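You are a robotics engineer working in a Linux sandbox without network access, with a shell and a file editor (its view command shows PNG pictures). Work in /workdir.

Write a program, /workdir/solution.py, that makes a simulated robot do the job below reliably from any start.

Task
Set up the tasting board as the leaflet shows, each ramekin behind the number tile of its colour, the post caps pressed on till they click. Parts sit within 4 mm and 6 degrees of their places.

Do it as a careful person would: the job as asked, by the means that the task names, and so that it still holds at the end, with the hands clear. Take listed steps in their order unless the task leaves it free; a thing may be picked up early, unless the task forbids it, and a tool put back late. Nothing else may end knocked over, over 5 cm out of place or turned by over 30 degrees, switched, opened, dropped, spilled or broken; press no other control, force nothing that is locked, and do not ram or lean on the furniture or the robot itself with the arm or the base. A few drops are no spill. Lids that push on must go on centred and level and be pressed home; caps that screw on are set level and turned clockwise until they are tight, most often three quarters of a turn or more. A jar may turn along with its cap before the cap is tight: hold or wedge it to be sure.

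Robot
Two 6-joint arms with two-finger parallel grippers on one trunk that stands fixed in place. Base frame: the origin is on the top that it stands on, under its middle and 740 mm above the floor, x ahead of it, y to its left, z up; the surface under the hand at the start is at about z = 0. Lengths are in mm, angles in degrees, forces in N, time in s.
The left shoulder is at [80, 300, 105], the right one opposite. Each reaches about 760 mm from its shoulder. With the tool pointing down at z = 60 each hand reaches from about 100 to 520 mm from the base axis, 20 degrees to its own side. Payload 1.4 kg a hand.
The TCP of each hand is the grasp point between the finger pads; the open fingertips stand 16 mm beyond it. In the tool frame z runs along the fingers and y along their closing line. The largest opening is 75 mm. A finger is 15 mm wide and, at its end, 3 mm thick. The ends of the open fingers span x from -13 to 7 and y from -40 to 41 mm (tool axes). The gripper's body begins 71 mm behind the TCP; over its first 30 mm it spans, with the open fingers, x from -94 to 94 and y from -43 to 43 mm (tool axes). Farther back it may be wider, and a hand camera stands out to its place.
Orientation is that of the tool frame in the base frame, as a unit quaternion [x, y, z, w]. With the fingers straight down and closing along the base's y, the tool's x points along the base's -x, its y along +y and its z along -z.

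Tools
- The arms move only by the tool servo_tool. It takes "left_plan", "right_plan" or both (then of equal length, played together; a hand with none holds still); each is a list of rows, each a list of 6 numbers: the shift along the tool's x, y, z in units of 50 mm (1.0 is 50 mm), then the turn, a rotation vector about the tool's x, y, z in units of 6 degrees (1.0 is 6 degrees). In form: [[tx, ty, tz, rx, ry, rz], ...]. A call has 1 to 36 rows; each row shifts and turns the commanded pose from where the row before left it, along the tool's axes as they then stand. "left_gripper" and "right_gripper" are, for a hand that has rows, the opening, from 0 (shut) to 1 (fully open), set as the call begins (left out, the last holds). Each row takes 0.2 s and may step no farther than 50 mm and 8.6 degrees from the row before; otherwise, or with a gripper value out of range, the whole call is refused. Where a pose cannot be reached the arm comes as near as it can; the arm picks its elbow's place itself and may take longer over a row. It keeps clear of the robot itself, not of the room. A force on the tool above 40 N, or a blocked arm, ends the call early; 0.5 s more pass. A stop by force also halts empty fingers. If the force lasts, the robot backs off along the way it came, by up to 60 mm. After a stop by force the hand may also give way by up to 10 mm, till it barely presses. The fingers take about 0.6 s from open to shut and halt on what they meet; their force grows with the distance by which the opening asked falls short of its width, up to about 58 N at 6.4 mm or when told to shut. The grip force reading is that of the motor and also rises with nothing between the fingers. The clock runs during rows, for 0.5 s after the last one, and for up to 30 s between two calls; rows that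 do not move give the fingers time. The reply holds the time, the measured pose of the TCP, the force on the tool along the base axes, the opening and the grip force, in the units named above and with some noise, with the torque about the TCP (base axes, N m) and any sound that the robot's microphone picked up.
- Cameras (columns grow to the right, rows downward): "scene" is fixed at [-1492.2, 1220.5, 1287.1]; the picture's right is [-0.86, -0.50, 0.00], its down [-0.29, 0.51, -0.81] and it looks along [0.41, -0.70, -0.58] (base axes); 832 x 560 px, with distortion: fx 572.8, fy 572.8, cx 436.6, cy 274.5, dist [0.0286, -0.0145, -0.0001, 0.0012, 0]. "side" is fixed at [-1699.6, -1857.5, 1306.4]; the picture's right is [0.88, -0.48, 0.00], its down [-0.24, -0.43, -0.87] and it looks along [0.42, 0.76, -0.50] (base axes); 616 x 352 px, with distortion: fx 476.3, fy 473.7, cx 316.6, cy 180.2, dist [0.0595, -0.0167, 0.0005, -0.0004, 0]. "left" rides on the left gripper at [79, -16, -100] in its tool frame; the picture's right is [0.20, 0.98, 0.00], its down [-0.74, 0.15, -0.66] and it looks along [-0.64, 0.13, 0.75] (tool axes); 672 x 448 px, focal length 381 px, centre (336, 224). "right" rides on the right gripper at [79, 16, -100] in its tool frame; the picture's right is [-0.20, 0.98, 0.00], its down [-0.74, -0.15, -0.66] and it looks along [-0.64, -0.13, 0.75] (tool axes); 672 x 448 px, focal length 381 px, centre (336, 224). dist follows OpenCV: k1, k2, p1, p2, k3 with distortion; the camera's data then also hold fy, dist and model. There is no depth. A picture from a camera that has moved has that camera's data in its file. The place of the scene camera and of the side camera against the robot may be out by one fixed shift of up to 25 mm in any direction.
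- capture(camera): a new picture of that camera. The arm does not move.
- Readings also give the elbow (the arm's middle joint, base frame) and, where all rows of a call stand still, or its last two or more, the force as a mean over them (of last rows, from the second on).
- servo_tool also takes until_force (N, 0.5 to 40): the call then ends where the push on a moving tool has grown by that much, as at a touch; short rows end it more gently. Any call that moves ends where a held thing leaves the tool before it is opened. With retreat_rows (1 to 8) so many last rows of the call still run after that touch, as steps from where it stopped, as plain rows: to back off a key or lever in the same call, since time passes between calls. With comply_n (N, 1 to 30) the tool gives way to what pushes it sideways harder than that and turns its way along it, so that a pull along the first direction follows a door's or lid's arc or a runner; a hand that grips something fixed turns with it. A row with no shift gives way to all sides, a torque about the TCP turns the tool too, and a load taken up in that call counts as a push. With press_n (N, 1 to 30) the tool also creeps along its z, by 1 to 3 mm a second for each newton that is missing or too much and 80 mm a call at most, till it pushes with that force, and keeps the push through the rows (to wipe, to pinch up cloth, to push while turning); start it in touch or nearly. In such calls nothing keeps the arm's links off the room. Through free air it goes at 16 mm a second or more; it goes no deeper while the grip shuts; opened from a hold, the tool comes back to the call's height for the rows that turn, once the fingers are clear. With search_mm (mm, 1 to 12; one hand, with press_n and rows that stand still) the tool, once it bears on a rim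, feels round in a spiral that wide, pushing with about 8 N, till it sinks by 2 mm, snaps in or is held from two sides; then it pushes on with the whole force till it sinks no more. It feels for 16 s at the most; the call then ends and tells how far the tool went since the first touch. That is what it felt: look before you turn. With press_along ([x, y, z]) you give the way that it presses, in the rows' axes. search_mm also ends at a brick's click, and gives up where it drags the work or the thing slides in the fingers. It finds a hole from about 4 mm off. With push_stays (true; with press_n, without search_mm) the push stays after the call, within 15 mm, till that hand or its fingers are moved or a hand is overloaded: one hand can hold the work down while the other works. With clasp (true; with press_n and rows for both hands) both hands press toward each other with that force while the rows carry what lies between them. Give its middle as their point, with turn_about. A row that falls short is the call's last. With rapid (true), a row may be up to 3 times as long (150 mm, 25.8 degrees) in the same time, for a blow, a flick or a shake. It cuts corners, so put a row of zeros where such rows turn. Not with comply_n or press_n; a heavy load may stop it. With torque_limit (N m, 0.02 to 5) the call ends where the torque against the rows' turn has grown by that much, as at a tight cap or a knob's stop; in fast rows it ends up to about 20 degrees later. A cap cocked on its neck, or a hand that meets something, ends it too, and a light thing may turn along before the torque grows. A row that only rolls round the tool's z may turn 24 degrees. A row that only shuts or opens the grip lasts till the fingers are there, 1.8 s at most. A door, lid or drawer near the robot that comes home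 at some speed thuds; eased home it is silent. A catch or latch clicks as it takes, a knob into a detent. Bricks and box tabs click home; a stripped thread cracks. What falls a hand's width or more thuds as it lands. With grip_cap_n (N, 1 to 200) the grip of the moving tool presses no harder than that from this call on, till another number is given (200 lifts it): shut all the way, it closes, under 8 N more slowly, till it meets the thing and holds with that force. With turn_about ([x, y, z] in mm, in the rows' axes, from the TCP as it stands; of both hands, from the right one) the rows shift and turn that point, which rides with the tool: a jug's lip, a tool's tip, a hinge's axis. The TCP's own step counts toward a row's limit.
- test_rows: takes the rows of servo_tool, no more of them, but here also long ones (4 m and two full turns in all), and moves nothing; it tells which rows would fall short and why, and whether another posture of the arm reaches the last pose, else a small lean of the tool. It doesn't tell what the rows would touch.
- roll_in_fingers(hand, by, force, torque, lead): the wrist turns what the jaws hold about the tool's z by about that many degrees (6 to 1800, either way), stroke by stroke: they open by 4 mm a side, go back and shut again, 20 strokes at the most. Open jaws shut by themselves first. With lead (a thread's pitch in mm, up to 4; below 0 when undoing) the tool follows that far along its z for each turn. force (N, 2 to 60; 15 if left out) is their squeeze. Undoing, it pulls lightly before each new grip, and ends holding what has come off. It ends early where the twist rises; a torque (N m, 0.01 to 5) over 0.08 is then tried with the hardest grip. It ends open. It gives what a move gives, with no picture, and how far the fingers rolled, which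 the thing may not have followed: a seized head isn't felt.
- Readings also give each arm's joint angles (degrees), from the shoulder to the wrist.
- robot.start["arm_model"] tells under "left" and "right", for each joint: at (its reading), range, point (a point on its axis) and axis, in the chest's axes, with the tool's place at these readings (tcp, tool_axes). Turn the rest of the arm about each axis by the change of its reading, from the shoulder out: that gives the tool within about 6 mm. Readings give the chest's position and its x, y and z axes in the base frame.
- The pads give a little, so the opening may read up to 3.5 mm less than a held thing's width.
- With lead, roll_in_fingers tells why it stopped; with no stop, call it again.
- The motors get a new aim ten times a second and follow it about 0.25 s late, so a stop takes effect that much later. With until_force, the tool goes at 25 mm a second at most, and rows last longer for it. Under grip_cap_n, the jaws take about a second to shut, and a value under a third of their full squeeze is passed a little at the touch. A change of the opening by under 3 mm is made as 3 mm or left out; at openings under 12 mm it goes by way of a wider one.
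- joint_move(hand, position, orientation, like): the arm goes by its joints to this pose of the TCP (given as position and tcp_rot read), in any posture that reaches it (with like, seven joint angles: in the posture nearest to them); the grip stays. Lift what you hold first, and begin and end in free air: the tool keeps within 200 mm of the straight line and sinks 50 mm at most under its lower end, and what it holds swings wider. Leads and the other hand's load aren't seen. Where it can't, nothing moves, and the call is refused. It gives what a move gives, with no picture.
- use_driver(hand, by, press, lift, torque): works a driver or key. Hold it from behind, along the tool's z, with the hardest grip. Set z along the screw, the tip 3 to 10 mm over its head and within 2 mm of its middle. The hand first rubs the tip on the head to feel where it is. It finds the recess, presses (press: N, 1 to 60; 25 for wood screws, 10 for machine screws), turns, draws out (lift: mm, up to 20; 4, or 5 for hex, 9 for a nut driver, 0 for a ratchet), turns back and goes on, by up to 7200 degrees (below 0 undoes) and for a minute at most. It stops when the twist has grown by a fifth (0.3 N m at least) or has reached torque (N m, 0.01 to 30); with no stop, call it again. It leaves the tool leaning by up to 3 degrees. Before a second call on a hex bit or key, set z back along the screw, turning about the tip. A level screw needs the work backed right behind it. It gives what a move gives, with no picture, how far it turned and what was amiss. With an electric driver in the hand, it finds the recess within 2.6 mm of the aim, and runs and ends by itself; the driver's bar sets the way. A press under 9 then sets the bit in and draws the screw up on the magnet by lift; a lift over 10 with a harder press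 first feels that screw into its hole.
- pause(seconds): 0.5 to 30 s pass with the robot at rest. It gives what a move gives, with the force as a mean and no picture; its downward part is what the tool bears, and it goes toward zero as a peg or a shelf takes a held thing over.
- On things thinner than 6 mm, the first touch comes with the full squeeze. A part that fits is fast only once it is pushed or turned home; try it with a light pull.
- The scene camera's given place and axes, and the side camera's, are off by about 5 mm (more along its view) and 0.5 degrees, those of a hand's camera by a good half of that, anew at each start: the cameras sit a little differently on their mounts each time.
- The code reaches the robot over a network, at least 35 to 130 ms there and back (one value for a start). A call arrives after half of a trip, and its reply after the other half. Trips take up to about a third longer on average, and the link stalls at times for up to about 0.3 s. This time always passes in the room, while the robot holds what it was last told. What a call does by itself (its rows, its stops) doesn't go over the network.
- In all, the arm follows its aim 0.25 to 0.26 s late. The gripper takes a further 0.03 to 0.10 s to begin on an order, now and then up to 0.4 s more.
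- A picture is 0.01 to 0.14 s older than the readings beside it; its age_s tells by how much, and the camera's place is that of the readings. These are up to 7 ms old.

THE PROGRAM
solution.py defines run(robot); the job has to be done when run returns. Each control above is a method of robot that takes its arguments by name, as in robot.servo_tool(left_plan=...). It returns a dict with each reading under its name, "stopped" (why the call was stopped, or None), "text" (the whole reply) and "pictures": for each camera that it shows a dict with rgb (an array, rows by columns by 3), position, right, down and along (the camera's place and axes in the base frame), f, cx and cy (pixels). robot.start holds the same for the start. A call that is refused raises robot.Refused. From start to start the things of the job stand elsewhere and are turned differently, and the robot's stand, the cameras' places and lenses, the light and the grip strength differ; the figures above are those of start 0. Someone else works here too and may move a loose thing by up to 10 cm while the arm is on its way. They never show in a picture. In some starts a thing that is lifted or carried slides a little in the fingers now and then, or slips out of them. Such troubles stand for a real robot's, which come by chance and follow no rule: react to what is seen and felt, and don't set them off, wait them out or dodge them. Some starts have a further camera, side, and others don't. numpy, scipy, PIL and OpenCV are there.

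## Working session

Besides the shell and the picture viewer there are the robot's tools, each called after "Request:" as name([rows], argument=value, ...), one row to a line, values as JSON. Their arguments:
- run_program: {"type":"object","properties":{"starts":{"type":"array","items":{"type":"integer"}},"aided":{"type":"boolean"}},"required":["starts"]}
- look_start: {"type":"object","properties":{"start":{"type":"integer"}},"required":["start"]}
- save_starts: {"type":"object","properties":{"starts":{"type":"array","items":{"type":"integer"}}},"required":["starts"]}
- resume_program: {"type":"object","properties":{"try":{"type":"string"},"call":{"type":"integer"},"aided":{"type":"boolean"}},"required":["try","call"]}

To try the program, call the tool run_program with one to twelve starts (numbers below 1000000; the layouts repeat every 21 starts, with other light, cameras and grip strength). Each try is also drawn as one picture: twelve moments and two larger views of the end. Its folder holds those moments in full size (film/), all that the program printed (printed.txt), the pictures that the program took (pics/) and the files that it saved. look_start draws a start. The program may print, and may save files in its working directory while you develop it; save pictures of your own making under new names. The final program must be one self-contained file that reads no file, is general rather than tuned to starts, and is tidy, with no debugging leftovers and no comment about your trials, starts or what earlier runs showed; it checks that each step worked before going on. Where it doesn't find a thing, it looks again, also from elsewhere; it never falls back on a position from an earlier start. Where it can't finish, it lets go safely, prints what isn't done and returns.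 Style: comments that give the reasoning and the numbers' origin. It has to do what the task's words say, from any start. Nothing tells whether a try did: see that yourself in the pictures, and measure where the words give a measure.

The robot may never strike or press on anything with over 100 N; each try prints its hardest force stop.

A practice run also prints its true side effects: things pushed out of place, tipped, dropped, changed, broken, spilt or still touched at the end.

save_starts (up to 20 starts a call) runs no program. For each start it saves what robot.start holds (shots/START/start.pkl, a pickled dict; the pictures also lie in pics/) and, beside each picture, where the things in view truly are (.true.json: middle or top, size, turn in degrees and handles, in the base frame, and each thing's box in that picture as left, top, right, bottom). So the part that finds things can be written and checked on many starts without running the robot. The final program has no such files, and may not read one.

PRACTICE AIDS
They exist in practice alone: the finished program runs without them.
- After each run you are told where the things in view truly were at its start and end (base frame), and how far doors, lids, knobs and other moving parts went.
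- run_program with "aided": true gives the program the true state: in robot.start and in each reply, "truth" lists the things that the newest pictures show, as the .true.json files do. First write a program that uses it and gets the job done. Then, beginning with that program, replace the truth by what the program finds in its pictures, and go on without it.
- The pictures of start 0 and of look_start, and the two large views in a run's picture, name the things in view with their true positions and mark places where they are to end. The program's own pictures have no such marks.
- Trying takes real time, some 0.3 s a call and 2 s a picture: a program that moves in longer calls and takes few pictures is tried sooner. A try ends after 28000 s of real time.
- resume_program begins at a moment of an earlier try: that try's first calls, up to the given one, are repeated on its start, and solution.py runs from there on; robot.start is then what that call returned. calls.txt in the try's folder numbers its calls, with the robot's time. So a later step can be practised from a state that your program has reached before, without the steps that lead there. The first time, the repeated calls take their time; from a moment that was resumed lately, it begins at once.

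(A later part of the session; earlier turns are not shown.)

```bash
cd /workdir && cat src/g_scout.py
```

```text
from f_plan import *
from scipy.optimize import linear_sum_assignment


# ---------------------------------------------------------------- moving about and looking

class Trouble(Exception):
    """A step did not go as planned."""


class Scout:
    """Moves the arms through free air and keeps the world's picture up to date."""

    # Where things are looked for: as far as the arms reach over the table.
    REGION = np.array([[80, -550], [750, 580]])
    # The share of its outline that a thing must show to count as found; small round ones fit more easily.
    SURE = {"board": 0.6, "leaflet": 0.5, "ramekin": 0.6, "cap": 0.85, "rail": 0.81, "tile stand": 0.76, "spoon": 0.55}

    def __init__(self, robot):
        self.robot = robot
        self.world = World({name: Arm(robot, name, self.hear) for name in HANDS}, robot.start)
        self.hands = list(self.world.hands.values())
        self.views, self.clicked = [], False

    def hear(self, reply):
        """Takes in a reply's sounds and both arms' readings."""
        self.clicked |= any(sound in reply["text"].partition("heard:")[2] for sound in ("click", "snap"))
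        for hand in self.hands:
            hand.arm.read(reply)
            hand.width = hand.arm.width
            self.world.moved(hand, hand.arm.q)

    def play(self, hand, action, *args, **more):
        """Runs one of the arm's actions."""
        hand.arm.stopped = None
        try:
            getattr(hand.arm, action)(*args, **more)
        except self.robot.Refused as refusal:
            hand.arm.stopped = str(refusal)
        if hand.arm.stopped and hand.arm.stopped != "out of reach":
            raise Trouble(f"the {hand.name} arm stopped: {hand.arm.stopped}")

    def move(self, hand, path, **more):
        """Takes the true joint angles through path."""
        if not (hand.room(np.array(path)) > 0).all():
            raise Trouble(f"the {hand.name} arm can't reach")
        self.play(hand, "follow", hand.readings(path), **more)

    def slide(self, hand, tool, **more):
        """Takes the tool to that pose along a straight line."""
        start = self.world.where(hand)
        step = offset(start, tool)
        count = int(np.linalg.norm(step[:3]) / 15) + 1
        self.move(hand, [hand.ik(start @ twist(step * (k + 1) / count)) for k in range(count)], **more)

    def travel(self, hand, goal, height=0, also=(), opening=None):
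        """Goes round whatever is in the way, and sets the fingers to the opening. The other arm
        makes room if it has to, also for the further postures in also."""
        world, other = self.world, self.world.other(hand)
        wanted = np.array([goal, *also])
        if not (hand.room(wanted) > 0).all():
            raise Trouble(f"the {hand.name} arm can't reach")
        with_other, without = (Space(world, hand, other=k, fence=False).clearance(wanted, opening) for k in (True, False))
        crowded = with_other < without.clip(None, 10)
        path = None if crowded.any() else Space(world, hand).route(goal, height)
        if path is None and not world.load(other):
            alone = Space(world, hand, other=False).route(goal, height)
            if alone is not None:
                self.make_room(other, np.vstack([np.linspace(a, b, 4) for a, b in zip([hand.true(), *alone], alone)] + [wanted]))
                path = Space(world, hand).route(goal, height)
        if path is None:
            raise Trouble(f"the {hand.name} arm finds no way")
        self.move(hand, np.repeat(path, 2, 0)[:-1])  # a short rest at each corner, so that it isn't cut
        if opening and abs(hand.width - opening) > 2:
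            self.play(hand, "grip", opening)

    def make_room(self, hand, postures=()):
        """Draws an arm back over its own foot, clear of the other arm in all those postures."""
        world = self.world
        space, side = Space(world, hand, postures=postures), np.sign(hand.chain.base[1])
        Q = np.array([hand.ik(pose(hand.chain.base + turn(2, side * a * DEG) @ [r, 0, z], pointing(side * a * DEG, 18 * DEG)))
                      for a in (0, -20, 15, -40, 30, 50, 65) for r in (240, 195) for z in (190, 160)])
        spare = np.where(hand.room(Q) > 4, space.clearance(Q).clip(None, 13), -99)
        for k in np.argsort(-spare, kind="stable")[:4]:
            path = Space(world, hand).route(Q[k], 150) if spare[k] > -4 else None
            if path is not None:
                return self.move(hand, np.repeat(path, 2, 0)[:-1])
        raise Trouble(f"the {hand.name} arm can't make room")

    def snap(self, hand):
        return self.world.register(View(self.robot.capture(camera=hand.name)["pictures"][hand.name], hand.name))

    def look(self, hand):
        """Takes a picture and fits all that it shows, large things first, as they tell where the
        camera is. Returns each thing's match."""
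        world, view = self.world, self.snap(hand)
        for old in self.views[:-2]:
            old.cache.clear()
        self.views = self.views[-19:] + [view]
        back = inv(world.where(view.eye))
        near = []
        for thing, shape, T in world.placed(world.all("leaflet")):
            centre = apply(back @ T, shape.centre)
            if -shape.radius < centre[2] < 420 + shape.radius and np.hypot(*centre[:2]) < centre[2] + 1.5 * shape.radius:
                size = world.expect(view, thing).sought
                if size > 8:
                    near.append((size * (0.1 if thing.line()[-1].parent else TRUST.get(thing.kind, 1)), thing))
        near = [thing for _, thing in sorted(near, key=lambda item: -item[0])]
        for thing in near:  # nothing is known for good, least of all what has play in its seat
            world.reset(thing, PLAY[thing.kind]) if thing.seat else world.loosen(thing, 1e-4 * self.slack(thing))
        before, tries = world.save(), []
        for shaken in (False, True):  # if things aren't where they should be, it may be the camera that isn't
            if shaken:
                world.restore(before)
                world.shake(view)
            matches = {thing: self.track(view, thing) for thing in near}
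            odd = sum(m.sought > 30 and (m.strayed or not m.good) for m in matches.values())
            tries.append((sum(m.found for m in matches.values()) - 15 * odd - 20 * shaken, matches, world.save()))
            if not odd:
                break
        _, matches, after = max(tries, key=lambda item: item[0])
        world.restore(after)
        for thing, match in matches.items():
            if match.sought > 20:
                thing.misses = 0 if match.good else thing.misses + (match.share < 0.45)
        return matches

    def slack(self, thing):
        """How far a thing may have gone unnoticed: slid in the fingers, shaken in its seat or nudged."""
        if isinstance(thing.parent, Hand):
            return carried(np.diag(np.square([3, 0.2, 3, 0.01, 0.1, 0.01])), thing.T)
        spin = thing.kind not in ("ramekin", "cap") or thing.T[2, 2] < 0.9
        return carried(doubt(0.8, 2, 3 * spin, 0.8) if thing.parent else doubt(4, 0.05, 2 * spin, 0.05), pose(R=thing.T[:3, :3]))

    def track(self, view, thing):
        """Fits a thing where it is expected, or else near there."""
        world = self.world
        match, strayed = world.expect(view, thing).run(world.rng), False
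        if match.sought > 12 and (match.share < 0.7 or match.surprise > 12):
            wide = world.expect(view, thing, self.slack(thing)).run(world.rng)
            better = wide.found > match.found + 0.12 * wide.sought + 3 or match.surprise > 20
            if better and wide.share > 0.62 and wide.surprise < 20 and wide.found > 25:
                world.loosen(thing, self.slack(thing))
                match, strayed = wide, True
        match.strayed = strayed
        match.good = match.share > 0.5 and match.found > 10 and match.surprise < 25
        if match.good:
            world.accept(thing, match)
        return match

    def peer(self, target, worth, near, far, hands, floor=0, postures=()):
        """Looks at the target from the posture that is worth most. worth(camera, visible) rates a
        camera pose, where visible(points) tells which of them it would show."""
        world, choices = self.world, []
        for hand in hands:
            space = Space(world, hand, postures=postures)
            Q = space.vantages(target, near, far, floor)[:80]
            solids, own = Solids(world.placed() + world.body(world.other(hand))), space.fingers()
            for q, camera in zip(Q, hand.fk(Q) @ hand.camera.T):
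                def visible(points):
                    X = apply(inv(camera), points)
                    seen = self.views[-1].inside(self.views[-1].project(X), 20) & (X[:, 2] > 60)
                    seen[seen] = ~(own.hide(np.zeros(3), X[seen], 4) | solids.hide(camera[:3, 3], points[seen], -0.7))
                    return seen
                way = np.linalg.norm((q - hand.true()) * Space.LEVER)
                choices.append((worth(camera, visible) * (1 - way / 8000), hand, q))
        for value, hand, q in sorted(choices, key=lambda choice: -choice[0])[:3]:
            path = Space(world, hand).route(q, 150) if value > 0 else None
            if path is not None:
                self.move(hand, np.repeat(path, 2, 0)[:-1])
                return self.look(hand)
        return None

    def idle(self):
        return [hand for hand in self.hands if not self.world.load(hand)]

    def unseen(self, points, views):
        """Which of the points none of the views shows from near enough."""
        solids, left = Solids(self.world.placed()), np.ones(len(points), bool)
        for view in views:
            camera = self.world.where(view.eye)
            X = apply(inv(camera), points)
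            left &= ~(view.inside(view.project(X), 25) & (X[:, 2] > 60) & (X[:, 2] < 420)
                      & ~Solids(view.hands).hide(np.zeros(3), X, 6) & ~solids.hide(camera[:3, 3], points, 0))
        return left

    def locate(self, thing, views, region, yaws, rests, sure):
        """Searches the views for a thing, along with what it holds, in each of the ways it may rest."""
        world, own = self.world, thing.shape
        thing.lost = True
        views = [world.unexplained(view) for view in views] if len(rests) > 1 else views
        held = [Piece(apply(world.between(thing, t)[0], p.corners), p.smooth) for t in world.things if thing in t.line()[1:]
                for p in (STEM if t.kind == "spoon" else t.shape).pieces]
        thing.shape = Shape(own.pieces + held, own.rims) if held else own
        before, round_ = world.save(), thing.kind in ("ramekin", "cap") and len(rests) == 1
        places = world.sweep(thing.shape, views, *region, [0, 0] if round_ else yaws, rests)
        spread = doubt(4, 0.05, 2 * (not round_), 0.1) if len(rests) == 1 else doubt(3, 5, 5)
        found, sought = world.choose(thing, places, spread, views) if places else (0, 0)
        thing.shape, guess = own, thing.T
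        thing.lost = found < max(25, sure * sought)
        if thing.lost:
            world.restore(before)
        else:
            world.turf.append(apply(thing.T, own.corners))
        return guess, found / max(sought, 25)

    def find(self, thing, views, region, yaws, rests=(np.eye(4),), looks=8):
        """Locates a thing, and looks from elsewhere for as long as it isn't sure of it."""
        grid = np.stack(np.meshgrid(*[np.arange(a, b, 25) for a, b in region.T], [8, 28]), -1).reshape(-1, 3)
        grid = grid[Solids(self.world.placed([thing])).gap(grid).min(0) > 0]
        views, thing.lost = list(views), True
        for attempt in range(looks + 1):
            sure = self.SURE.get(thing.kind, 0.68) - 0.014 * attempt  # the more is seen, the likelier the best fit is it
            guess, share = self.locate(thing, views[-4 * (len(rests) > 1):], region, yaws, rests, sure) if views else (None, 0)
            if not thing.lost:
                return views
            points = grid[self.unseen(grid, views)]
            if share > 0.5 and (attempt % 2 == 0 or not len(points)):
                points = apply(guess, thing.shape.skin[1][:, :3]) + [0, 0, 2]
            elif not len(points):
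                points = np.vstack([grid, [*region.mean(0), 55]])
            about = self.world.rng.choice(points) if views else points.mean(0)
            if attempt < looks:
                self.show(points, points[np.linalg.norm(points - about, axis=1) < 130].mean(0), views)
        raise Trouble(f"the {thing.kind} can't be found")

    def fresh(self, camera, target, views):
        """How new the camera's direction onto the target is, from 0 to 1."""
        ways = [unit(self.world.where(view.eye)[:3, 3] - target) for view in views]
        return min([1] + [np.linalg.norm(unit(camera[:3, 3] - target) - way) for way in ways])

    def show(self, points, target, views):
        """Adds a view of the target that shows many of the points from near by."""
        def worth(camera, visible):
            nearness = 1 / np.linalg.norm(points - camera[:3, 3], axis=1).clip(250, None) ** 2
            return min(0.4, 0.05 + self.fresh(camera, target, views)) * (visible(points) @ nearness)

        # What hasn't been found yet may stand anywhere, so the hand stays above the tallest thing.
        if self.peer(target, worth, 200, 400, self.idle(), 160) is not None:
            views.append(self.views[-1])

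    def inspect(self, thing, looks=2, enough=0.6):
        """Looks at a thing from near by, and from other sides till that share of its outline has
        been seen. Returns the largest share and the views."""
        world, best, views = self.world, 0, []
        points = apply(world.where(thing), thing.shape.surface)
        points = points[world.rng.permutation(len(points))[:40]]
        middle = points.mean(0)

        def worth(camera, visible):
            return self.fresh(camera, middle, views) * visible(points).mean() / max(200, np.linalg.norm(camera[:3, 3] - middle))

        for _ in range(looks):
            matches = self.peer(middle, worth, 150, 330, self.idle()) if best < enough else None
            if matches is not None:
                views.append(self.views[-1])
                best = max([best] + [m.found / max(m.sought, 20) for t, m in matches.items() if t is thing])
        return best, views

    def gauge(self, spoon):
        """Measures how a spoon is turned about its stem. That shows to a degree from above or from
        half the side, and hardly at all from the front. A surprise calls for a second look."""
        world, views = self.world, []

        def worth(camera, visible):
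            ray = apply(inv(bowl), camera[:3, 3])
            side, top, front = np.abs(unit(ray))
            clear = visible(apply(bowl, 1.2 * OVAL[::4])).mean() ** 3 * self.fresh(camera, bowl[:3, 3], views)
            return clear * (side * min(1, 3 * front) + 0.5 * top ** 2) / max(190, np.linalg.norm(ray))

        for _ in range(3):
            before, bowl = spoon.T, world.where(spoon) @ BOWL
            world.loosen(spoon, doubt(0, 0.3, 4))
            if self.peer(bowl[:3, 3], worth, 140, 330, self.idle()) is not None:
                views.append(self.views[-1])
                spins = [spoon.T @ flat(0, 0, 0, a * DEG) for a in range(0, 360, 20)]
                found, sought = world.choose(spoon, spins, carried(doubt(0.3, 0.7, 7, 0.3), pose(R=before[:3, :3].T)), views)
                if found > max(20, 0.6 * sought) and abs(offset(before, spoon.T)[5]) < 10 * DEG:
                    break
        spoon.gauged = True

    def survey(self):
        """Looks the table over from high up and finds all the things of the job."""
        world, views = self.world, []
        for hand in self.hands:
            world.see_fingers(world.register(View(self.robot.start["pictures"][hand.name], hand.name)))
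        for hand in self.hands:  # straight up above all that is on the table; that high, the tool has to tip
            T = world.where(hand)
            out = turn(2, np.arctan2(*(T[:3, 3] - hand.chain.base)[1::-1]))
            self.slide(hand, pose([*T[:2, 3], 165], out @ turn(1, -8 * DEG) @ out.T @ T[:3, :3]))
            self.move(hand, [hand.ik(pose(hand.chain.base + [240, 0, 195], pointing(0, 15 * DEG)))])
            self.play(hand, "grip", 3)
        for hand in self.hands:
            side = np.sign(hand.chain.base[1])
            for x, y, z, yaw, pitch in SURVEY:
                self.move(hand, [hand.chain.ik(pose([x, side * y, z], pointing(side * yaw * DEG, pitch * DEG))) + hand.error(hand.now)])
                views.append(self.snap(hand))
            world.see_fingers(views[-3])
        self.views = views[:]
        self.take_stock(views)

    def take_stock(self, views):
        world = self.world
        # The board ties the two arms together. Until it has, each arm's views are searched apart.
        facing = np.radians([-135, -45])  # its slots are towards the robot
        self.board = world.add(Thing("board", np.eye(4)), doubt(25, 0.05, 4, 0.1))
        self.board.lost = True
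        places = [T for name in HANDS for T in world.sweep(self.board.shape, [v for v in views if v.hand == name],
                                                           (200, -300), (650, 300), facing, count=2)]
        found, sought = world.choose(self.board, places, doubt(25, 0.05, 4, 0.1), views)
        self.board.lost = False
        if found < 0.55 * sought:
            views = self.find(self.board, [], self.REGION, facing)
        world.turf.append(apply(self.board.T, self.board.shape.corners))
        world.confirm(self.board, views, len(views))
        behind = apply(self.board.T, [0, 100, 0])[:2] + [[-60, -110], [60, 110]]
        leaflet = world.add(Thing("leaflet", self.board.T @ pose([0, 72, 0])), doubt(10, 0.05, 3, 0.1))
        views = self.find(leaflet, views, behind, heading(self.board.T) + np.radians([-15, 15]))
        for kind in ("rail", "tile stand", "post stand", "spoon stand") + ("ramekin",) * 4 + ("cap",) * 2:
            thing = world.add(Thing(kind, np.eye(4)), doubt(4, 0.05, 2, 0.1))
            for seat in SEATS.get(kind.removesuffix(" stand"), []) * kind.endswith(" stand"):
                world.add(Thing(kind.split()[0], seat, thing), doubt(0.4, 3 if kind == "spoon stand" else 0.7, 1.5, 0.2))
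            views = self.find(thing, views, self.REGION, [-np.pi, 0])
        for spoon in world.all("spoon"):
            world.choose(spoon, [spoon.T @ flat(0, 0, 0, a * DEG) for a in range(0, 360, 45)], doubt(0.4, 3, 15, 0.2), views)
        for kind in ("ramekin", "tile"):
            self.tell_colours(world.all(kind), views)
        self.white = np.median(np.vstack([self.tints(t, views, TOPS["ramekin"]) for t in world.all("ramekin")]), 0)

    def pixels(self, thing, views, points):
        """The logarithms of red, green and blue wherever the views show those points of a thing."""
        world, pixels = self.world, np.zeros((0, 3))
        for view in views:
            back = inv(world.where(view.eye))
            T = back @ world.where(thing)
            X = apply(T, points[~thing.shape.solid.hide(inv(T)[:3, 3], points, -0.5)])
            X = X[view.inside(view.project(X)) & (X[:, 2] > 30)]
            others = Solids([(owner, shape, back @ U) for owner, shape, U in world.placed([thing])] + view.hands)
            u, v = view.project(X[~others.hide(np.zeros(3), X, 2)]).round().astype(int).T
            pixels = np.vstack([pixels, np.log(view.rgb[v, u] + 8.0)])
        return pixels

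    def tints(self, thing, views, points=None):
        """How much greener and bluer than red (log ratios) those points are, by default its sides."""
        if points is None:
            points = thing.shape.pieces[-1].skin(3)
            points = points[(points[:, 2] > 12) & (points[:, 2] < 30)]
        pixels = self.pixels(thing, views, points)
        return pixels[:, 1:] - pixels[:, :1]

    def topness(self, part, views, points):
        """How much those points of a part look like its top, from about -1 to 1. On a tile, the digit
        makes them differ from each other. In a ramekin they are far paler than its glaze."""
        pixels = self.pixels(part, views, points)
        if len(pixels) < 8:
            return None
        if part.kind == "tile":
            return 5 * pixels.std(0).max()
        glaze = GLAZES[part.colour]
        return 1 - 3 * np.median((self.tints(part, views, points) - self.white) @ glaze) / (glaze @ glaze)

    def tell_ends(self, part):
        """A fallen tile or ramekin has much the same outline either way up, so its colours have to
        tell. They must be seen squarely, as the glaze mirrors the table at a slant."""
        world, tile, views = self.world, part.kind == "tile", []
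        flip = pose([0, 0, 2 * part.shape.centre[2]], turn(1, np.pi))
        T, ends = world.where(part), [TOPS[part.kind], apply(flip, TOPS[part.kind])]
        middle = apply(T, part.shape.centre)

        def square(camera):
            return abs(unit(camera[:3, 3] - middle) @ T[:3, 2 - tile])

        def worth(camera, visible):
            shown = [visible(apply(T, end)).mean() for end in ends]
            clear = (min(shown) if tile else max(shown)) * self.fresh(camera, middle, views)
            return clear * min(0.8, square(camera)) ** 2 / max(200, np.linalg.norm(camera[:3, 3] - middle))

        for enough in (0.5, 0.35, 0):
            if self.peer(middle, worth, 140, 330, self.idle()) is not None:
                views.append(self.views[-1])
            top, foot = (self.topness(part, [v for v in views if square(world.where(v.eye)) > enough], end) for end in ends)
            lead = 0 if tile and None in (top, foot) else (top or 0) - (foot or 0)
            if abs(lead) > enough:
                break
        if lead < 0:
            part.seat = None
            world.attach(part, None)
            world.choose(part, [part.T @ flip], doubt(1, 2, 2), views)

    def tell_colours(self, things, views):
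        """Gives each of four things the column of its colour. Taking off the mean of the four
        takes off the camera's colour cast."""
        for thing in things:
            if len(self.tints(thing, views)) < 30:
                views = views + self.inspect(thing)[1]
        tints = np.array([np.median(self.tints(thing, views), 0) for thing in things])
        unlike = (((tints - tints.mean(0))[:, None] - (TINTS - TINTS.mean(0))) ** 2).sum(2)
        for k, column in zip(*linear_sum_assignment(unlike)):
            things[k].colour = int(column)


# How far a part may have wobbled in its seat on the board since it was last seen.
PLAY = {"ramekin": doubt(0.3, 0.1, 0, 0.05), "post": doubt(0.1, 0.5, 0.5, 0.05), "rail": doubt(0.7, 0.05, 0.2, 0.05),
        "cap": doubt(0.7, 0.3, 0, 0.05), "spoon": doubt(0.2, 0.7, 1, 0.05), "tile": doubt(0.2, 1, 0.3, 0.05)}
# The left tool's place, bearing and pitch for a first look at the table; the right one mirrors them.
SURVEY = ((300, 200, 200, -35, 22), (300, 120, 190, -5, 15), (230, 130, 170, -75, 5),
          (205, 260, 170, -15, 10), (250, 380, 180, 30, 12), (290, 310, 200, 0, 22))
# Points on a ramekin's opening, and on the upper half of the digit that a tile has on both faces.
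TOPS = {"ramekin": np.vstack([ring(r, 16) for r in (9, 17)]) + [0, 0, 34.2],
        "tile": np.array([[x, y, z] for x in range(-4, 5, 2) for y in (-2.8, 2.8) for z in range(25, 32, 2)])}
# The leaflet has red with tile 1 on the left, then yellow with 2, green with 3 and blue with 4.
TINTS = np.array([[-1.1, -1.2], [-0.3, -1.3], [0.2, -0.3], [0.1, 0.6]])
# The same colours against white where they are seen squarely.
GLAZES = np.array([[-1.4, -1.5], [-0.2, -1.5], [0.6, 0.05], [0.3, 0.9]])
```

```bash
cd /workdir && sed -n 1,370p src/h_job.py
```

```text
from g_scout import *
from collections import Counter
from contextlib import contextmanager
from heapq import heappop, heappush


# ---------------------------------------------------------------- the job

class Place:
    """Where a part can stand: at the pose T on a parent. On its way down it has to enter a hole,
    or go onto a peg, at each of the heights in gates."""

    def __init__(self, kind, parent, T, gates=(), colour=None):
        self.kind, self.parent, self.T, self.gates, self.colour = kind, parent, T, gates, colour
        self.rise = max(gates, default=0) + 12


# The points of each part that have to hit their mark, by how many mm they may miss it, and by how
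# many degrees the part may lean.
AIMS = {"ramekin": ([[0, 0, 0]], 0.6, 1.5), "post": ([[-7, -7, 0], [7, 7, 0]], 0.3, 1.5),
        "rail": ([[-POST_X, 0, 0], [POST_X, 0, 0]], 0.55, 0.5), "cap": ([[0, 0, 0]], 0.45, 1.5),
        "spoon": ([[0, 0, 0]], 0.4, 0.7), "tile": ([[-20, 0, 0], [20, 0, 0]], 0.35, 1.5)}
# How deep the parts sit in their stands.
SUNK = {"post": 14, "spoon": 27, "tile": 9}
# The slants in degrees at which a fallen part is looked for; it may lean on something.
SLANTS = {"ramekin": range(0, 181, 15), "post": [0, *range(30, 151, 12)], "rail": range(0, 31, 3),
          "cap": range(0, 181, 30), "spoon": range(6, 161, 7), "tile": range(0, 91, 15)}
COMPASS = turn(2, np.arange(0, 360, 10) * DEG)


def around(thing, reach):
    """The corners of a square about a thing on the table."""
    return apply(thing.T, thing.shape.centre)[:2] + [[-reach, -reach], [reach, reach]]


def tipped(T):
    return T[2, 2] < np.cos(12 * DEG)


def grounded(part, T):
    """The pose, turned like T, in which a part touches the table with its middle over the origin."""
    return shifted(T, -np.append(apply(T, part.shape.centre)[:2], apply(T, part.shape.corners)[:, 2].min()))


def rests(part):
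    """The ways in which a part may come to rest: on the table, a stand, the board, the ramekins or the rail."""
    R = turn(int(part.kind == "rail"), np.radians(SLANTS[part.kind]))
    R = np.vstack([R, R @ turn(int(part.kind == "tile"), np.pi / 2)]) if part.kind in ("rail", "tile") else R
    return [raised(grounded(part, T), z) for T in pose(R=R) for z in (0, 12, BOARD_TOP, 50, 86)]


class Job(Scout):
    def __init__(self, robot):
        super().__init__(robot)
        self.steps, self.tried, self.troubles = {}, Counter(), []
        # Of the carry that is under way: where from, where to, and the place that the part is in.
        self.origin = self.target = self.inside = None

    def places(self):
        """The leaflet's steps, in its order."""
        board = self.board
        return {"ramekin": [Place("ramekin", board, flat(x, RECESS_Y, 16), (8,), k) for k, x in enumerate(COLUMNS)],
                "post": [Place("post", board, flat(x, RAIL_Y, 10), (14,)) for x in (-POST_X, POST_X)],
                "rail": [Place("rail", board, flat(0, RAIL_Y, 74), (22,))],
                "cap": [Place("cap", board, flat(x, RAIL_Y, 86), (10,)) for x in (-POST_X, POST_X)],
                "spoon": [Place("spoon", board, flat(x, RAIL_Y, 16), (70, 8)) for x in COLUMNS],
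                "tile": [Place("tile", board, flat(x, SLOT_Y, 14), (10,), k) for k, x in enumerate(COLUMNS)]}

    def goal(self, part, place, like=None):
        """The place's pose, turned as far as the part's symmetry allows towards the pose like."""
        T, turns = self.pose(place), TURNS[part.kind]
        R = T[:3, :3].T @ (self.world.where(part) if like is None else like)[:3, :3]
        spin = np.arctan2(R[1, 0] - R[0, 1], R[0, 0] + R[1, 1])
        return T @ flat(0, 0, 0, np.round(spin * turns / (2 * np.pi)) * 2 * np.pi / turns if turns else spin)

    def error(self, part, place):
        """The part's shift and turn from its place, in the place's axes."""
        return offset(self.goal(part, place), self.world.where(part))

    def sits(self, part, place, spin=5.5):
        """Whether the part is in that place, and turned from it by no more than so many degrees."""
        error = self.error(part, place)
        return not part.lost and max(np.linalg.norm(error[:3]) / 3.5, np.hypot(*error[3:5]) / (5 * DEG), abs(error[5]) / (spin * DEG)) < 1

    def height(self, part, place):
        """How far the part still stands above its place, at its higher end."""
        keys = AIMS[part.kind][0]
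        return (apply(self.world.where(part), keys) - apply(self.goal(part, place), keys))[:, 2].max()

    def pose(self, place):
        return self.world.where(place.parent) @ place.T

    def home(self, part):
        """The place that a part is in now."""
        if part.seat:
            return part.seat
        if part.parent and part.parent.kind.endswith("stand"):
            return Place(part.kind, part.parent, part.T, (SUNK[part.kind],))
        over = [p for p in self.steps[part.kind]
                if np.linalg.norm(adjoint(pose([0, 0, -p.gates[0]])) @ self.error(part, p) * [1, 1, 0, 20, 20, 0]) < 10]
        return Place(part.kind, part.parent, part.T, over[0].gates if over else ())

    def vacant(self, place, part):
        return all(t is part or t.lost or np.linalg.norm((self.world.where(t) - self.pose(place))[:2, 3]) > 20
                   for t in self.world.all(place.kind))

    def berths(self, part, spins=(0,)):
        """The places in the stand that such parts come in."""
        return [Place(part.kind, stand, seat @ flat(0, 0, 0, a * DEG), (SUNK[part.kind],))
                for stand in self.world.all(part.kind + " stand") for seat in SEATS[part.kind] for a in spins]

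    def spots(self, part, ways, count):
        """Free places on the table, away from the arms' feet, for a part that is turned in one of those ways."""
        world, ways = self.world, [grounded(part, pose(R=R)) for R in ways]
        T = np.array([pose([x, y, 0]) @ world.rng.choice(ways) for x in range(190, 500, 20) for y in range(-400, 410, 20)
                      if all(np.linalg.norm([x, y, 0] - hand.chain.base) > 220 for hand in self.hands)])
        wide, near = Space(world, self.hands[0], [part], other=False).solids, Solids(world.placed([part]))
        T = T[(wide.gaps(part.shape, raised(T, 30), 40) > 5) & (near.gaps(part.shape, T, 40) > 18)]
        return [Place(part.kind, None, U) for U in world.rng.permutation(T)[:count]]

    def stops(self, part):
        """Places to stand a part on its way, to take it anew with another grip or hand. Spoons and
        tiles can't stand by themselves, but a spoon goes into its stand turned anyhow."""
        berths = self.berths(part, range(0, 360, 45) if part.kind == "spoon" else [0])
        return berths + self.spots(part, [turn(2, heading(self.board.T))], 30 * (part.kind not in ("spoon", "tile")))

    def plan(self, kind):
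        """The next carry towards having all parts of a kind in their places: hand, part, grip and
        where to; or None if they are all there."""
        parts = self.world.all(kind)
        for part in parts:
            if kind in LYING and tipped(self.world.where(part)):
                return self.stand_up(part)
        return self.search(parts, GRIPS[kind], self.steps[kind], lambda: self.stops(parts[0]))

    def stand_up(self, part):
        """The next carry towards having a fallen part upright; it may first have to be laid down
        another way round. The tool can't lean much more than 40 degrees near the table, so it helps
        that squat parts right themselves from a lean, and that a tile falls flat from one."""
        T, round_ = self.world.where(part), not TURNS[part.kind]
        goals, flat_down = self.steps[part.kind] + self.stops(part), laid(part, T)[:3, :3]
        beds = [R @ turn(1, a * DEG * round_) @ flat_down for R in COMPASS for a in (0, 18 * (T[2, 2] < -0.5))]
        if round_:
            goals += self.spots(part, COMPASS @ turn(1, 27 * DEG), 20)
        if part.kind == "rail" and T[2, 2] < 0.5:  # on its narrow side it topples from 27 degrees on
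            goals += [Place("rail", None, raised(T @ pose([0, 0, 6], turn(0, a * DEG)) @ pose([0, 0, -6]), 6)) for a in (-36, 36)]
        if part.kind == "tile" and abs(T[2, 1]) < 0.7:
            beds += list(COMPASS @ Rotation.from_rotvec(0.7 * np.cross(T[:3, :3] @ flat_down[2], [0, 0, 1])).as_matrix() @ T[:3, :3])
        return self.search([part], GRIPS[part.kind] + rescues(part, T), [place for place in goals if self.vacant(place, part)],
                           lambda: self.spots(part, beds, 25))

    def search(self, parts, grips, goals, more):
        """The first of the easiest series of carries (by A*) that gets the parts to the goals.
        more() gives places where they may stop on the way."""
        world, kind = self.world, parts[0].kind
        known, stops, start = {}, [], tuple(self.home(part) for part in parts)
        # A grip that has been tried on a part before counts against itself, and a little against its hand.
        worn = np.array([[[self.tried[part, hand, grip.name] for grip in grips] for hand in self.hands] for part in parts])
        worn = 0.5 * worn + 0.3 * worn.sum(2, keepdims=True) ** 2

        def apart(one, other):
            return np.linalg.norm((self.pose(one) - self.pose(other))[:3, 3])

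        def ways(place, others):
            near = frozenset(p for p in others if apart(p, place) < 170)
            if (place, near) not in known:
                extra = [(None, SHAPES[kind], self.pose(p)) for p in near]
                spaces = [Space(world, hand, parts, other=False, fence=False, extra=extra) for hand in self.hands]
                brush = place in start and not place.parent
                costs, tools = zip(*[stances(space, parts[0], self.pose(place), place.rise, grips, brush) for space in spaces])
                known[place, near] = np.array(costs), np.array(tools)
            return known[place, near]

        def carries(i, state, places):
            others = state[:i] + state[i + 1:]
            take, tools = ways(state[i], others)
            for place in places if np.isfinite(take.min()) else ():
                if place is not state[i] and all(apart(p, place) > 40 for p in others):
                    cost = take + ways(place, others)[0] + worn[i]
                    h, k = np.unravel_index(cost.argmin(), cost.shape)
                    grip = copy(grips[k])
                    grip.tool = inv(self.goal(parts[i], state[i])) @ tools[h, k]
                    # Any carry has its risk, and every gate adds to it, as does a carry that must follow.
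                    risk = 2.5 + len(place.gates) * (apart(state[i], place) > 4) + 5 * (place in goals and place not in self.steps[kind])
                    risk += tipped(place.T)
                    if np.isfinite(cost[h, k]):
                        yield cost[h, k] + risk, (self.hands[h], parts[i], grip, place)

        own = [[place for place in goals if place.colour in (None, part.colour)] for part in parts]
        for greed in (7, 20):  # the cost expected for each part that is left; the second finds long series sooner
            heap, count, done = [(0, 0, 0, start, None)], 0, set()
            while heap and len(done) < 200:
                _, _, spent, state, first = heappop(heap)
                wrong = [place not in places for place, places in zip(state, own)]
                key = frozenset(zip((part.colour for part in parts), state))
                if not any(wrong):
                    return first
                if key in done:
                    continue
                done.add(key)
                for i in range(len(parts)):
                    if wrong[i] or kind == "spoon":  # a spoon may have to move on to a hole farther off
                        options = list(carries(i, state, own[i]))
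                        if wrong[i] and all(cost > 9 for cost, _ in options):
                            stops = stops or more()
                            options += carries(i, state, stops)
                        for cost, carry in options:
                            left, count = sum(wrong) - wrong[i] + (carry[3] not in goals), count + 1
                            heappush(heap, (spent + cost + greed * left, count, spent + cost,
                                            state[:i] + (carry[3],) + state[i + 1:], first or carry))
        raise Trouble(f"no way is found to get every {kind} to its place")

    def steer(self, hand, wanted, mm, deg, tries=3):
        """Corrects the tool's pose until it is that near to wanted()."""
        for _ in range(tries):
            error = offset(wanted(), self.world.where(hand))
            if np.linalg.norm(error[:3]) < mm and np.linalg.norm(error[3:]) < deg * DEG:
                return
            self.slide(hand, wanted(), mm=12)

    def regain(self, thing):
        """Finds a thing again that isn't seen where it should be: first the stand or board that
        holds it, within a hand's width and a bit, and then the thing itself."""
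        root, thing.gauged = thing.line()[-1], False
        if root.kind not in SLANTS:
            if self.inspect(root)[0] < 0.6:
                try:
                    self.find(root, self.views[-2:], around(root, 130), heading(root.T) + np.radians([-60, 60]))
                finally:
                    root.lost, root.misses = False, 0
            if thing.kind == "spoon":
                self.gauge(thing)
            if root is thing or self.inspect(thing)[0] > 0.45:
                thing.misses = 0
                return
        elif self.inspect(thing, 1)[0] > 0.8:
            return
        self.seek(thing, self.views[-1:])

    def lodged(self, part, place):
        """Looks whether a lost part is in that place, perhaps only part of the way down."""
        world, before = self.world, self.world.save()
        T = inv(place.parent.T) @ self.goal(part, place)
        if part.kind == "spoon":
            T = T @ flat(0, 0, 0, self.error(part, place)[5])
        part.T, part.parent, part.lost = T, place.parent, False
        world.reset(part, doubt(1.5, 3, 3, 2))
        found, sought = world.choose(part, raised([T] * 3, np.linspace(0, place.gates[-1], 3)), doubt(2, 4, 10, 1.5), self.inspect(part)[1])
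        if found < max(20, 0.68 * sought):
            world.restore(before)
            part.parent, part.lost = None, True
        return not part.lost

    def seek(self, part, views):
        """Finds a part that has fallen or been moved: in a hole near by, or else wherever it has
        come to rest, first roughly and then from near by. Each search that fails widens the next."""
        world, anyhow = self.world, ([-np.pi, np.pi], rests(part))
        world.attach(part, None)
        part.lost, part.fallen, part.seat, part.misses, part.gauged = True, True, None, 0, False
        self.tried[part] += 1
        if not any(np.hypot(*self.error(part, place)[:2]) < 15 and self.vacant(place, part) and self.lodged(part, place)
                   for place in self.steps[part.kind] + self.berths(part)):
            last = part.T
            try:
                self.find(part, views, around(part, min(40 + 90 * self.tried[part], 330)), *anyhow)
                self.find(part, self.inspect(part, 2, 2)[1], around(part, 28), *anyhow, looks=2)
            except Trouble:
                part.T, part.lost = last, True
                raise
            if part.kind in TOPS:
                self.tell_ends(part)
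            self.level(part)
        self.tried[part] = 0

    def level(self, part):
        """A part that seems to stand or lie nearly flat on the table or the board does so exactly."""
        T, (x, y, _) = part.T, apply(part.T, part.shape.centre)
        ways = [flat(x, y, 0, heading(T))]
        if part.kind in LYING:
            ways.append(flat(x, y, LYING[part.kind][0], np.arctan2(T[1, 2], T[0, 2])) @ laid(part, T))
        for U in (raised(way, z) for way in ways for z in (0, BOARD_TOP)):
            if np.abs(apply(U, part.shape.corners) - apply(T, part.shape.corners))[:, 2].max() < 3.5:
                self.world.measure(None, part, U, np.linalg.inv(carried(doubt(50, 0.4, 90, 0.2), pose(R=U[:3, :3]))))

    def take(self, hand, part, grip):
        world = self.world
        tool = lambda: world.where(part) @ grip.tool
        away = lambda: backed(tool(), apply(world.where(part), part.shape.corners)[:, 2].max())
        self.tried[part, hand, grip.name] += 1
        self.origin, self.clicked = self.home(part), False
        self.travel(hand, hand.ik(away()), 150, [hand.ik(tool())], grip.opening)
        part.misses = 0
        self.look(hand)
        if not part.misses:
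            self.steer(hand, away, 4, 2)
            self.slide(hand, raised(tool(), 5), mm=16)
            self.look(hand)
        if part.misses:
            part.misses = 2
            self.slide(hand, away(), mm=16)
            raise Trouble(f"the {part.kind} isn't where it was")
        if grip.low:  # only fingertips that are right down on the table get hold of something so thin
            self.steer(hand, lambda: raised(tool(), 4), 1.5, 1.2)
            self.slide(hand, raised(tool(), -3), mm=4, free=False)
            self.play(hand, "ease")
        else:
            self.steer(hand, tool, 1.2, 1.2)
        self.play(hand, "grip", 0, grip.force)
        part.gauged, grip.reading = False, hand.width
        if not -5 < hand.width - grip.width < 3:
            part.misses = 2
            self.let_go(hand, part, grip.opening)
            raise Trouble(f"the fingers missed the {part.kind}")
        # The pads draw the part to their middle and square it up; a spoon's bowl may stay askew.
        world.attach(part, hand)
        askew = (5 if part.kind == "spoon" else 0.5) * DEG
        world.loosen(part, carried(np.diag(np.square([0.3, 2, 0.3, 0.04, 0.01, 0.04])), part.T))
        to_tool = adjoint(inv(grip.tool))
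        world.measure(hand, part, inv(grip.tool), to_tool.T @ np.diag([0, 0.3 ** -2, 0, askew ** -2, 0, askew ** -2]) @ to_tool)
        part.seat, part.grip, self.inside = None, grip, self.origin

    def draw_out(self, hand, part):
        """Lifts the held part straight out of the place that it is in, if any."""
        place, self.inside = self.inside, None
        if place:
            self.slide(hand, raised(self.world.where(hand), max(3, place.rise - self.height(part, place))), mm=8, free=False)
            self.play(hand, "ease")
        if place and place.parent:
            self.world.loosen(place.parent, 0.1 * self.slack(place.parent))

    def let_go(self, hand, part, opening):
        """Opens the fingers without a push left in the arm, and backs them off the part."""
        self.play(hand, "ease")
        self.play(hand, "grip", opening)
        top = apply(self.world.where(part), part.shape.corners)[:, 2].max()
        self.slide(hand, backed(self.world.where(hand), top), mm=16)

    def blur(self, part, place):
        """The covariance, in the base's axes, of the least sure of the points that are to hit
        their mark, and that point in the part's frame."""
        H, R = self.world.between(place.parent, part)[1], self.world.where(part)[:3, :3]
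        moves = [(R @ adjoint(pose(np.negative(key)))[:3] @ H, key) for key in AIMS[part.kind][0]]
        return max(((M @ self.world.P @ M.T, key) for M, key in moves), key=lambda item: item[0].trace())

    def watch(self, hand, part, place, gate):
        """Has the other hand look at the part's foot and its mark from where that tells most."""
        spread, key = self.blur(part, place)
        foot = part.shape.surface[part.shape.surface[:, 2] > 1]
        foot = foot[np.argsort(np.linalg.norm(foot - key, axis=1))[:24]]
        goal = self.goal(part, place)
        mark = apply(raised(goal, gate), key)
        points = np.vstack([apply(self.world.where(part), foot), apply(raised(goal, gate + 0.5), foot[::2] * [1, 1, 0])])

        def worth(camera, visible):
            ray = mark - camera[:3, 3]
            across = (np.eye(3) - np.outer(unit(ray), unit(ray))) / (0.0007 ** 2 * ray @ ray)  # a quarter pixel
            left = np.linalg.inv(np.linalg.inv(spread + 0.04 * np.eye(3)) + across)
            return visible(points).mean() ** 2 / np.sqrt(left.diagonal() @ [1, 1, 0.3])

        return self.peer(mark, worth, 150, 330, [self.world.other(hand)], postures=self.last_postures(hand, part, goal))

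    @staticmethod
    def last_postures(hand, part, goal):
        """The arm's postures with the part at that goal, and after backing off it."""
        tool = goal @ inv(part.T)
        return hand.ik(np.array([tool, backed(tool, apply(goal, part.shape.corners)[:, 2].max())]))

    def sway(self, part, place, gate):
        """How far the pegs or the rail's hole that make a gate stand off their nominal place, for
        each of the part's key points: the posts lean a little in their sockets."""
```

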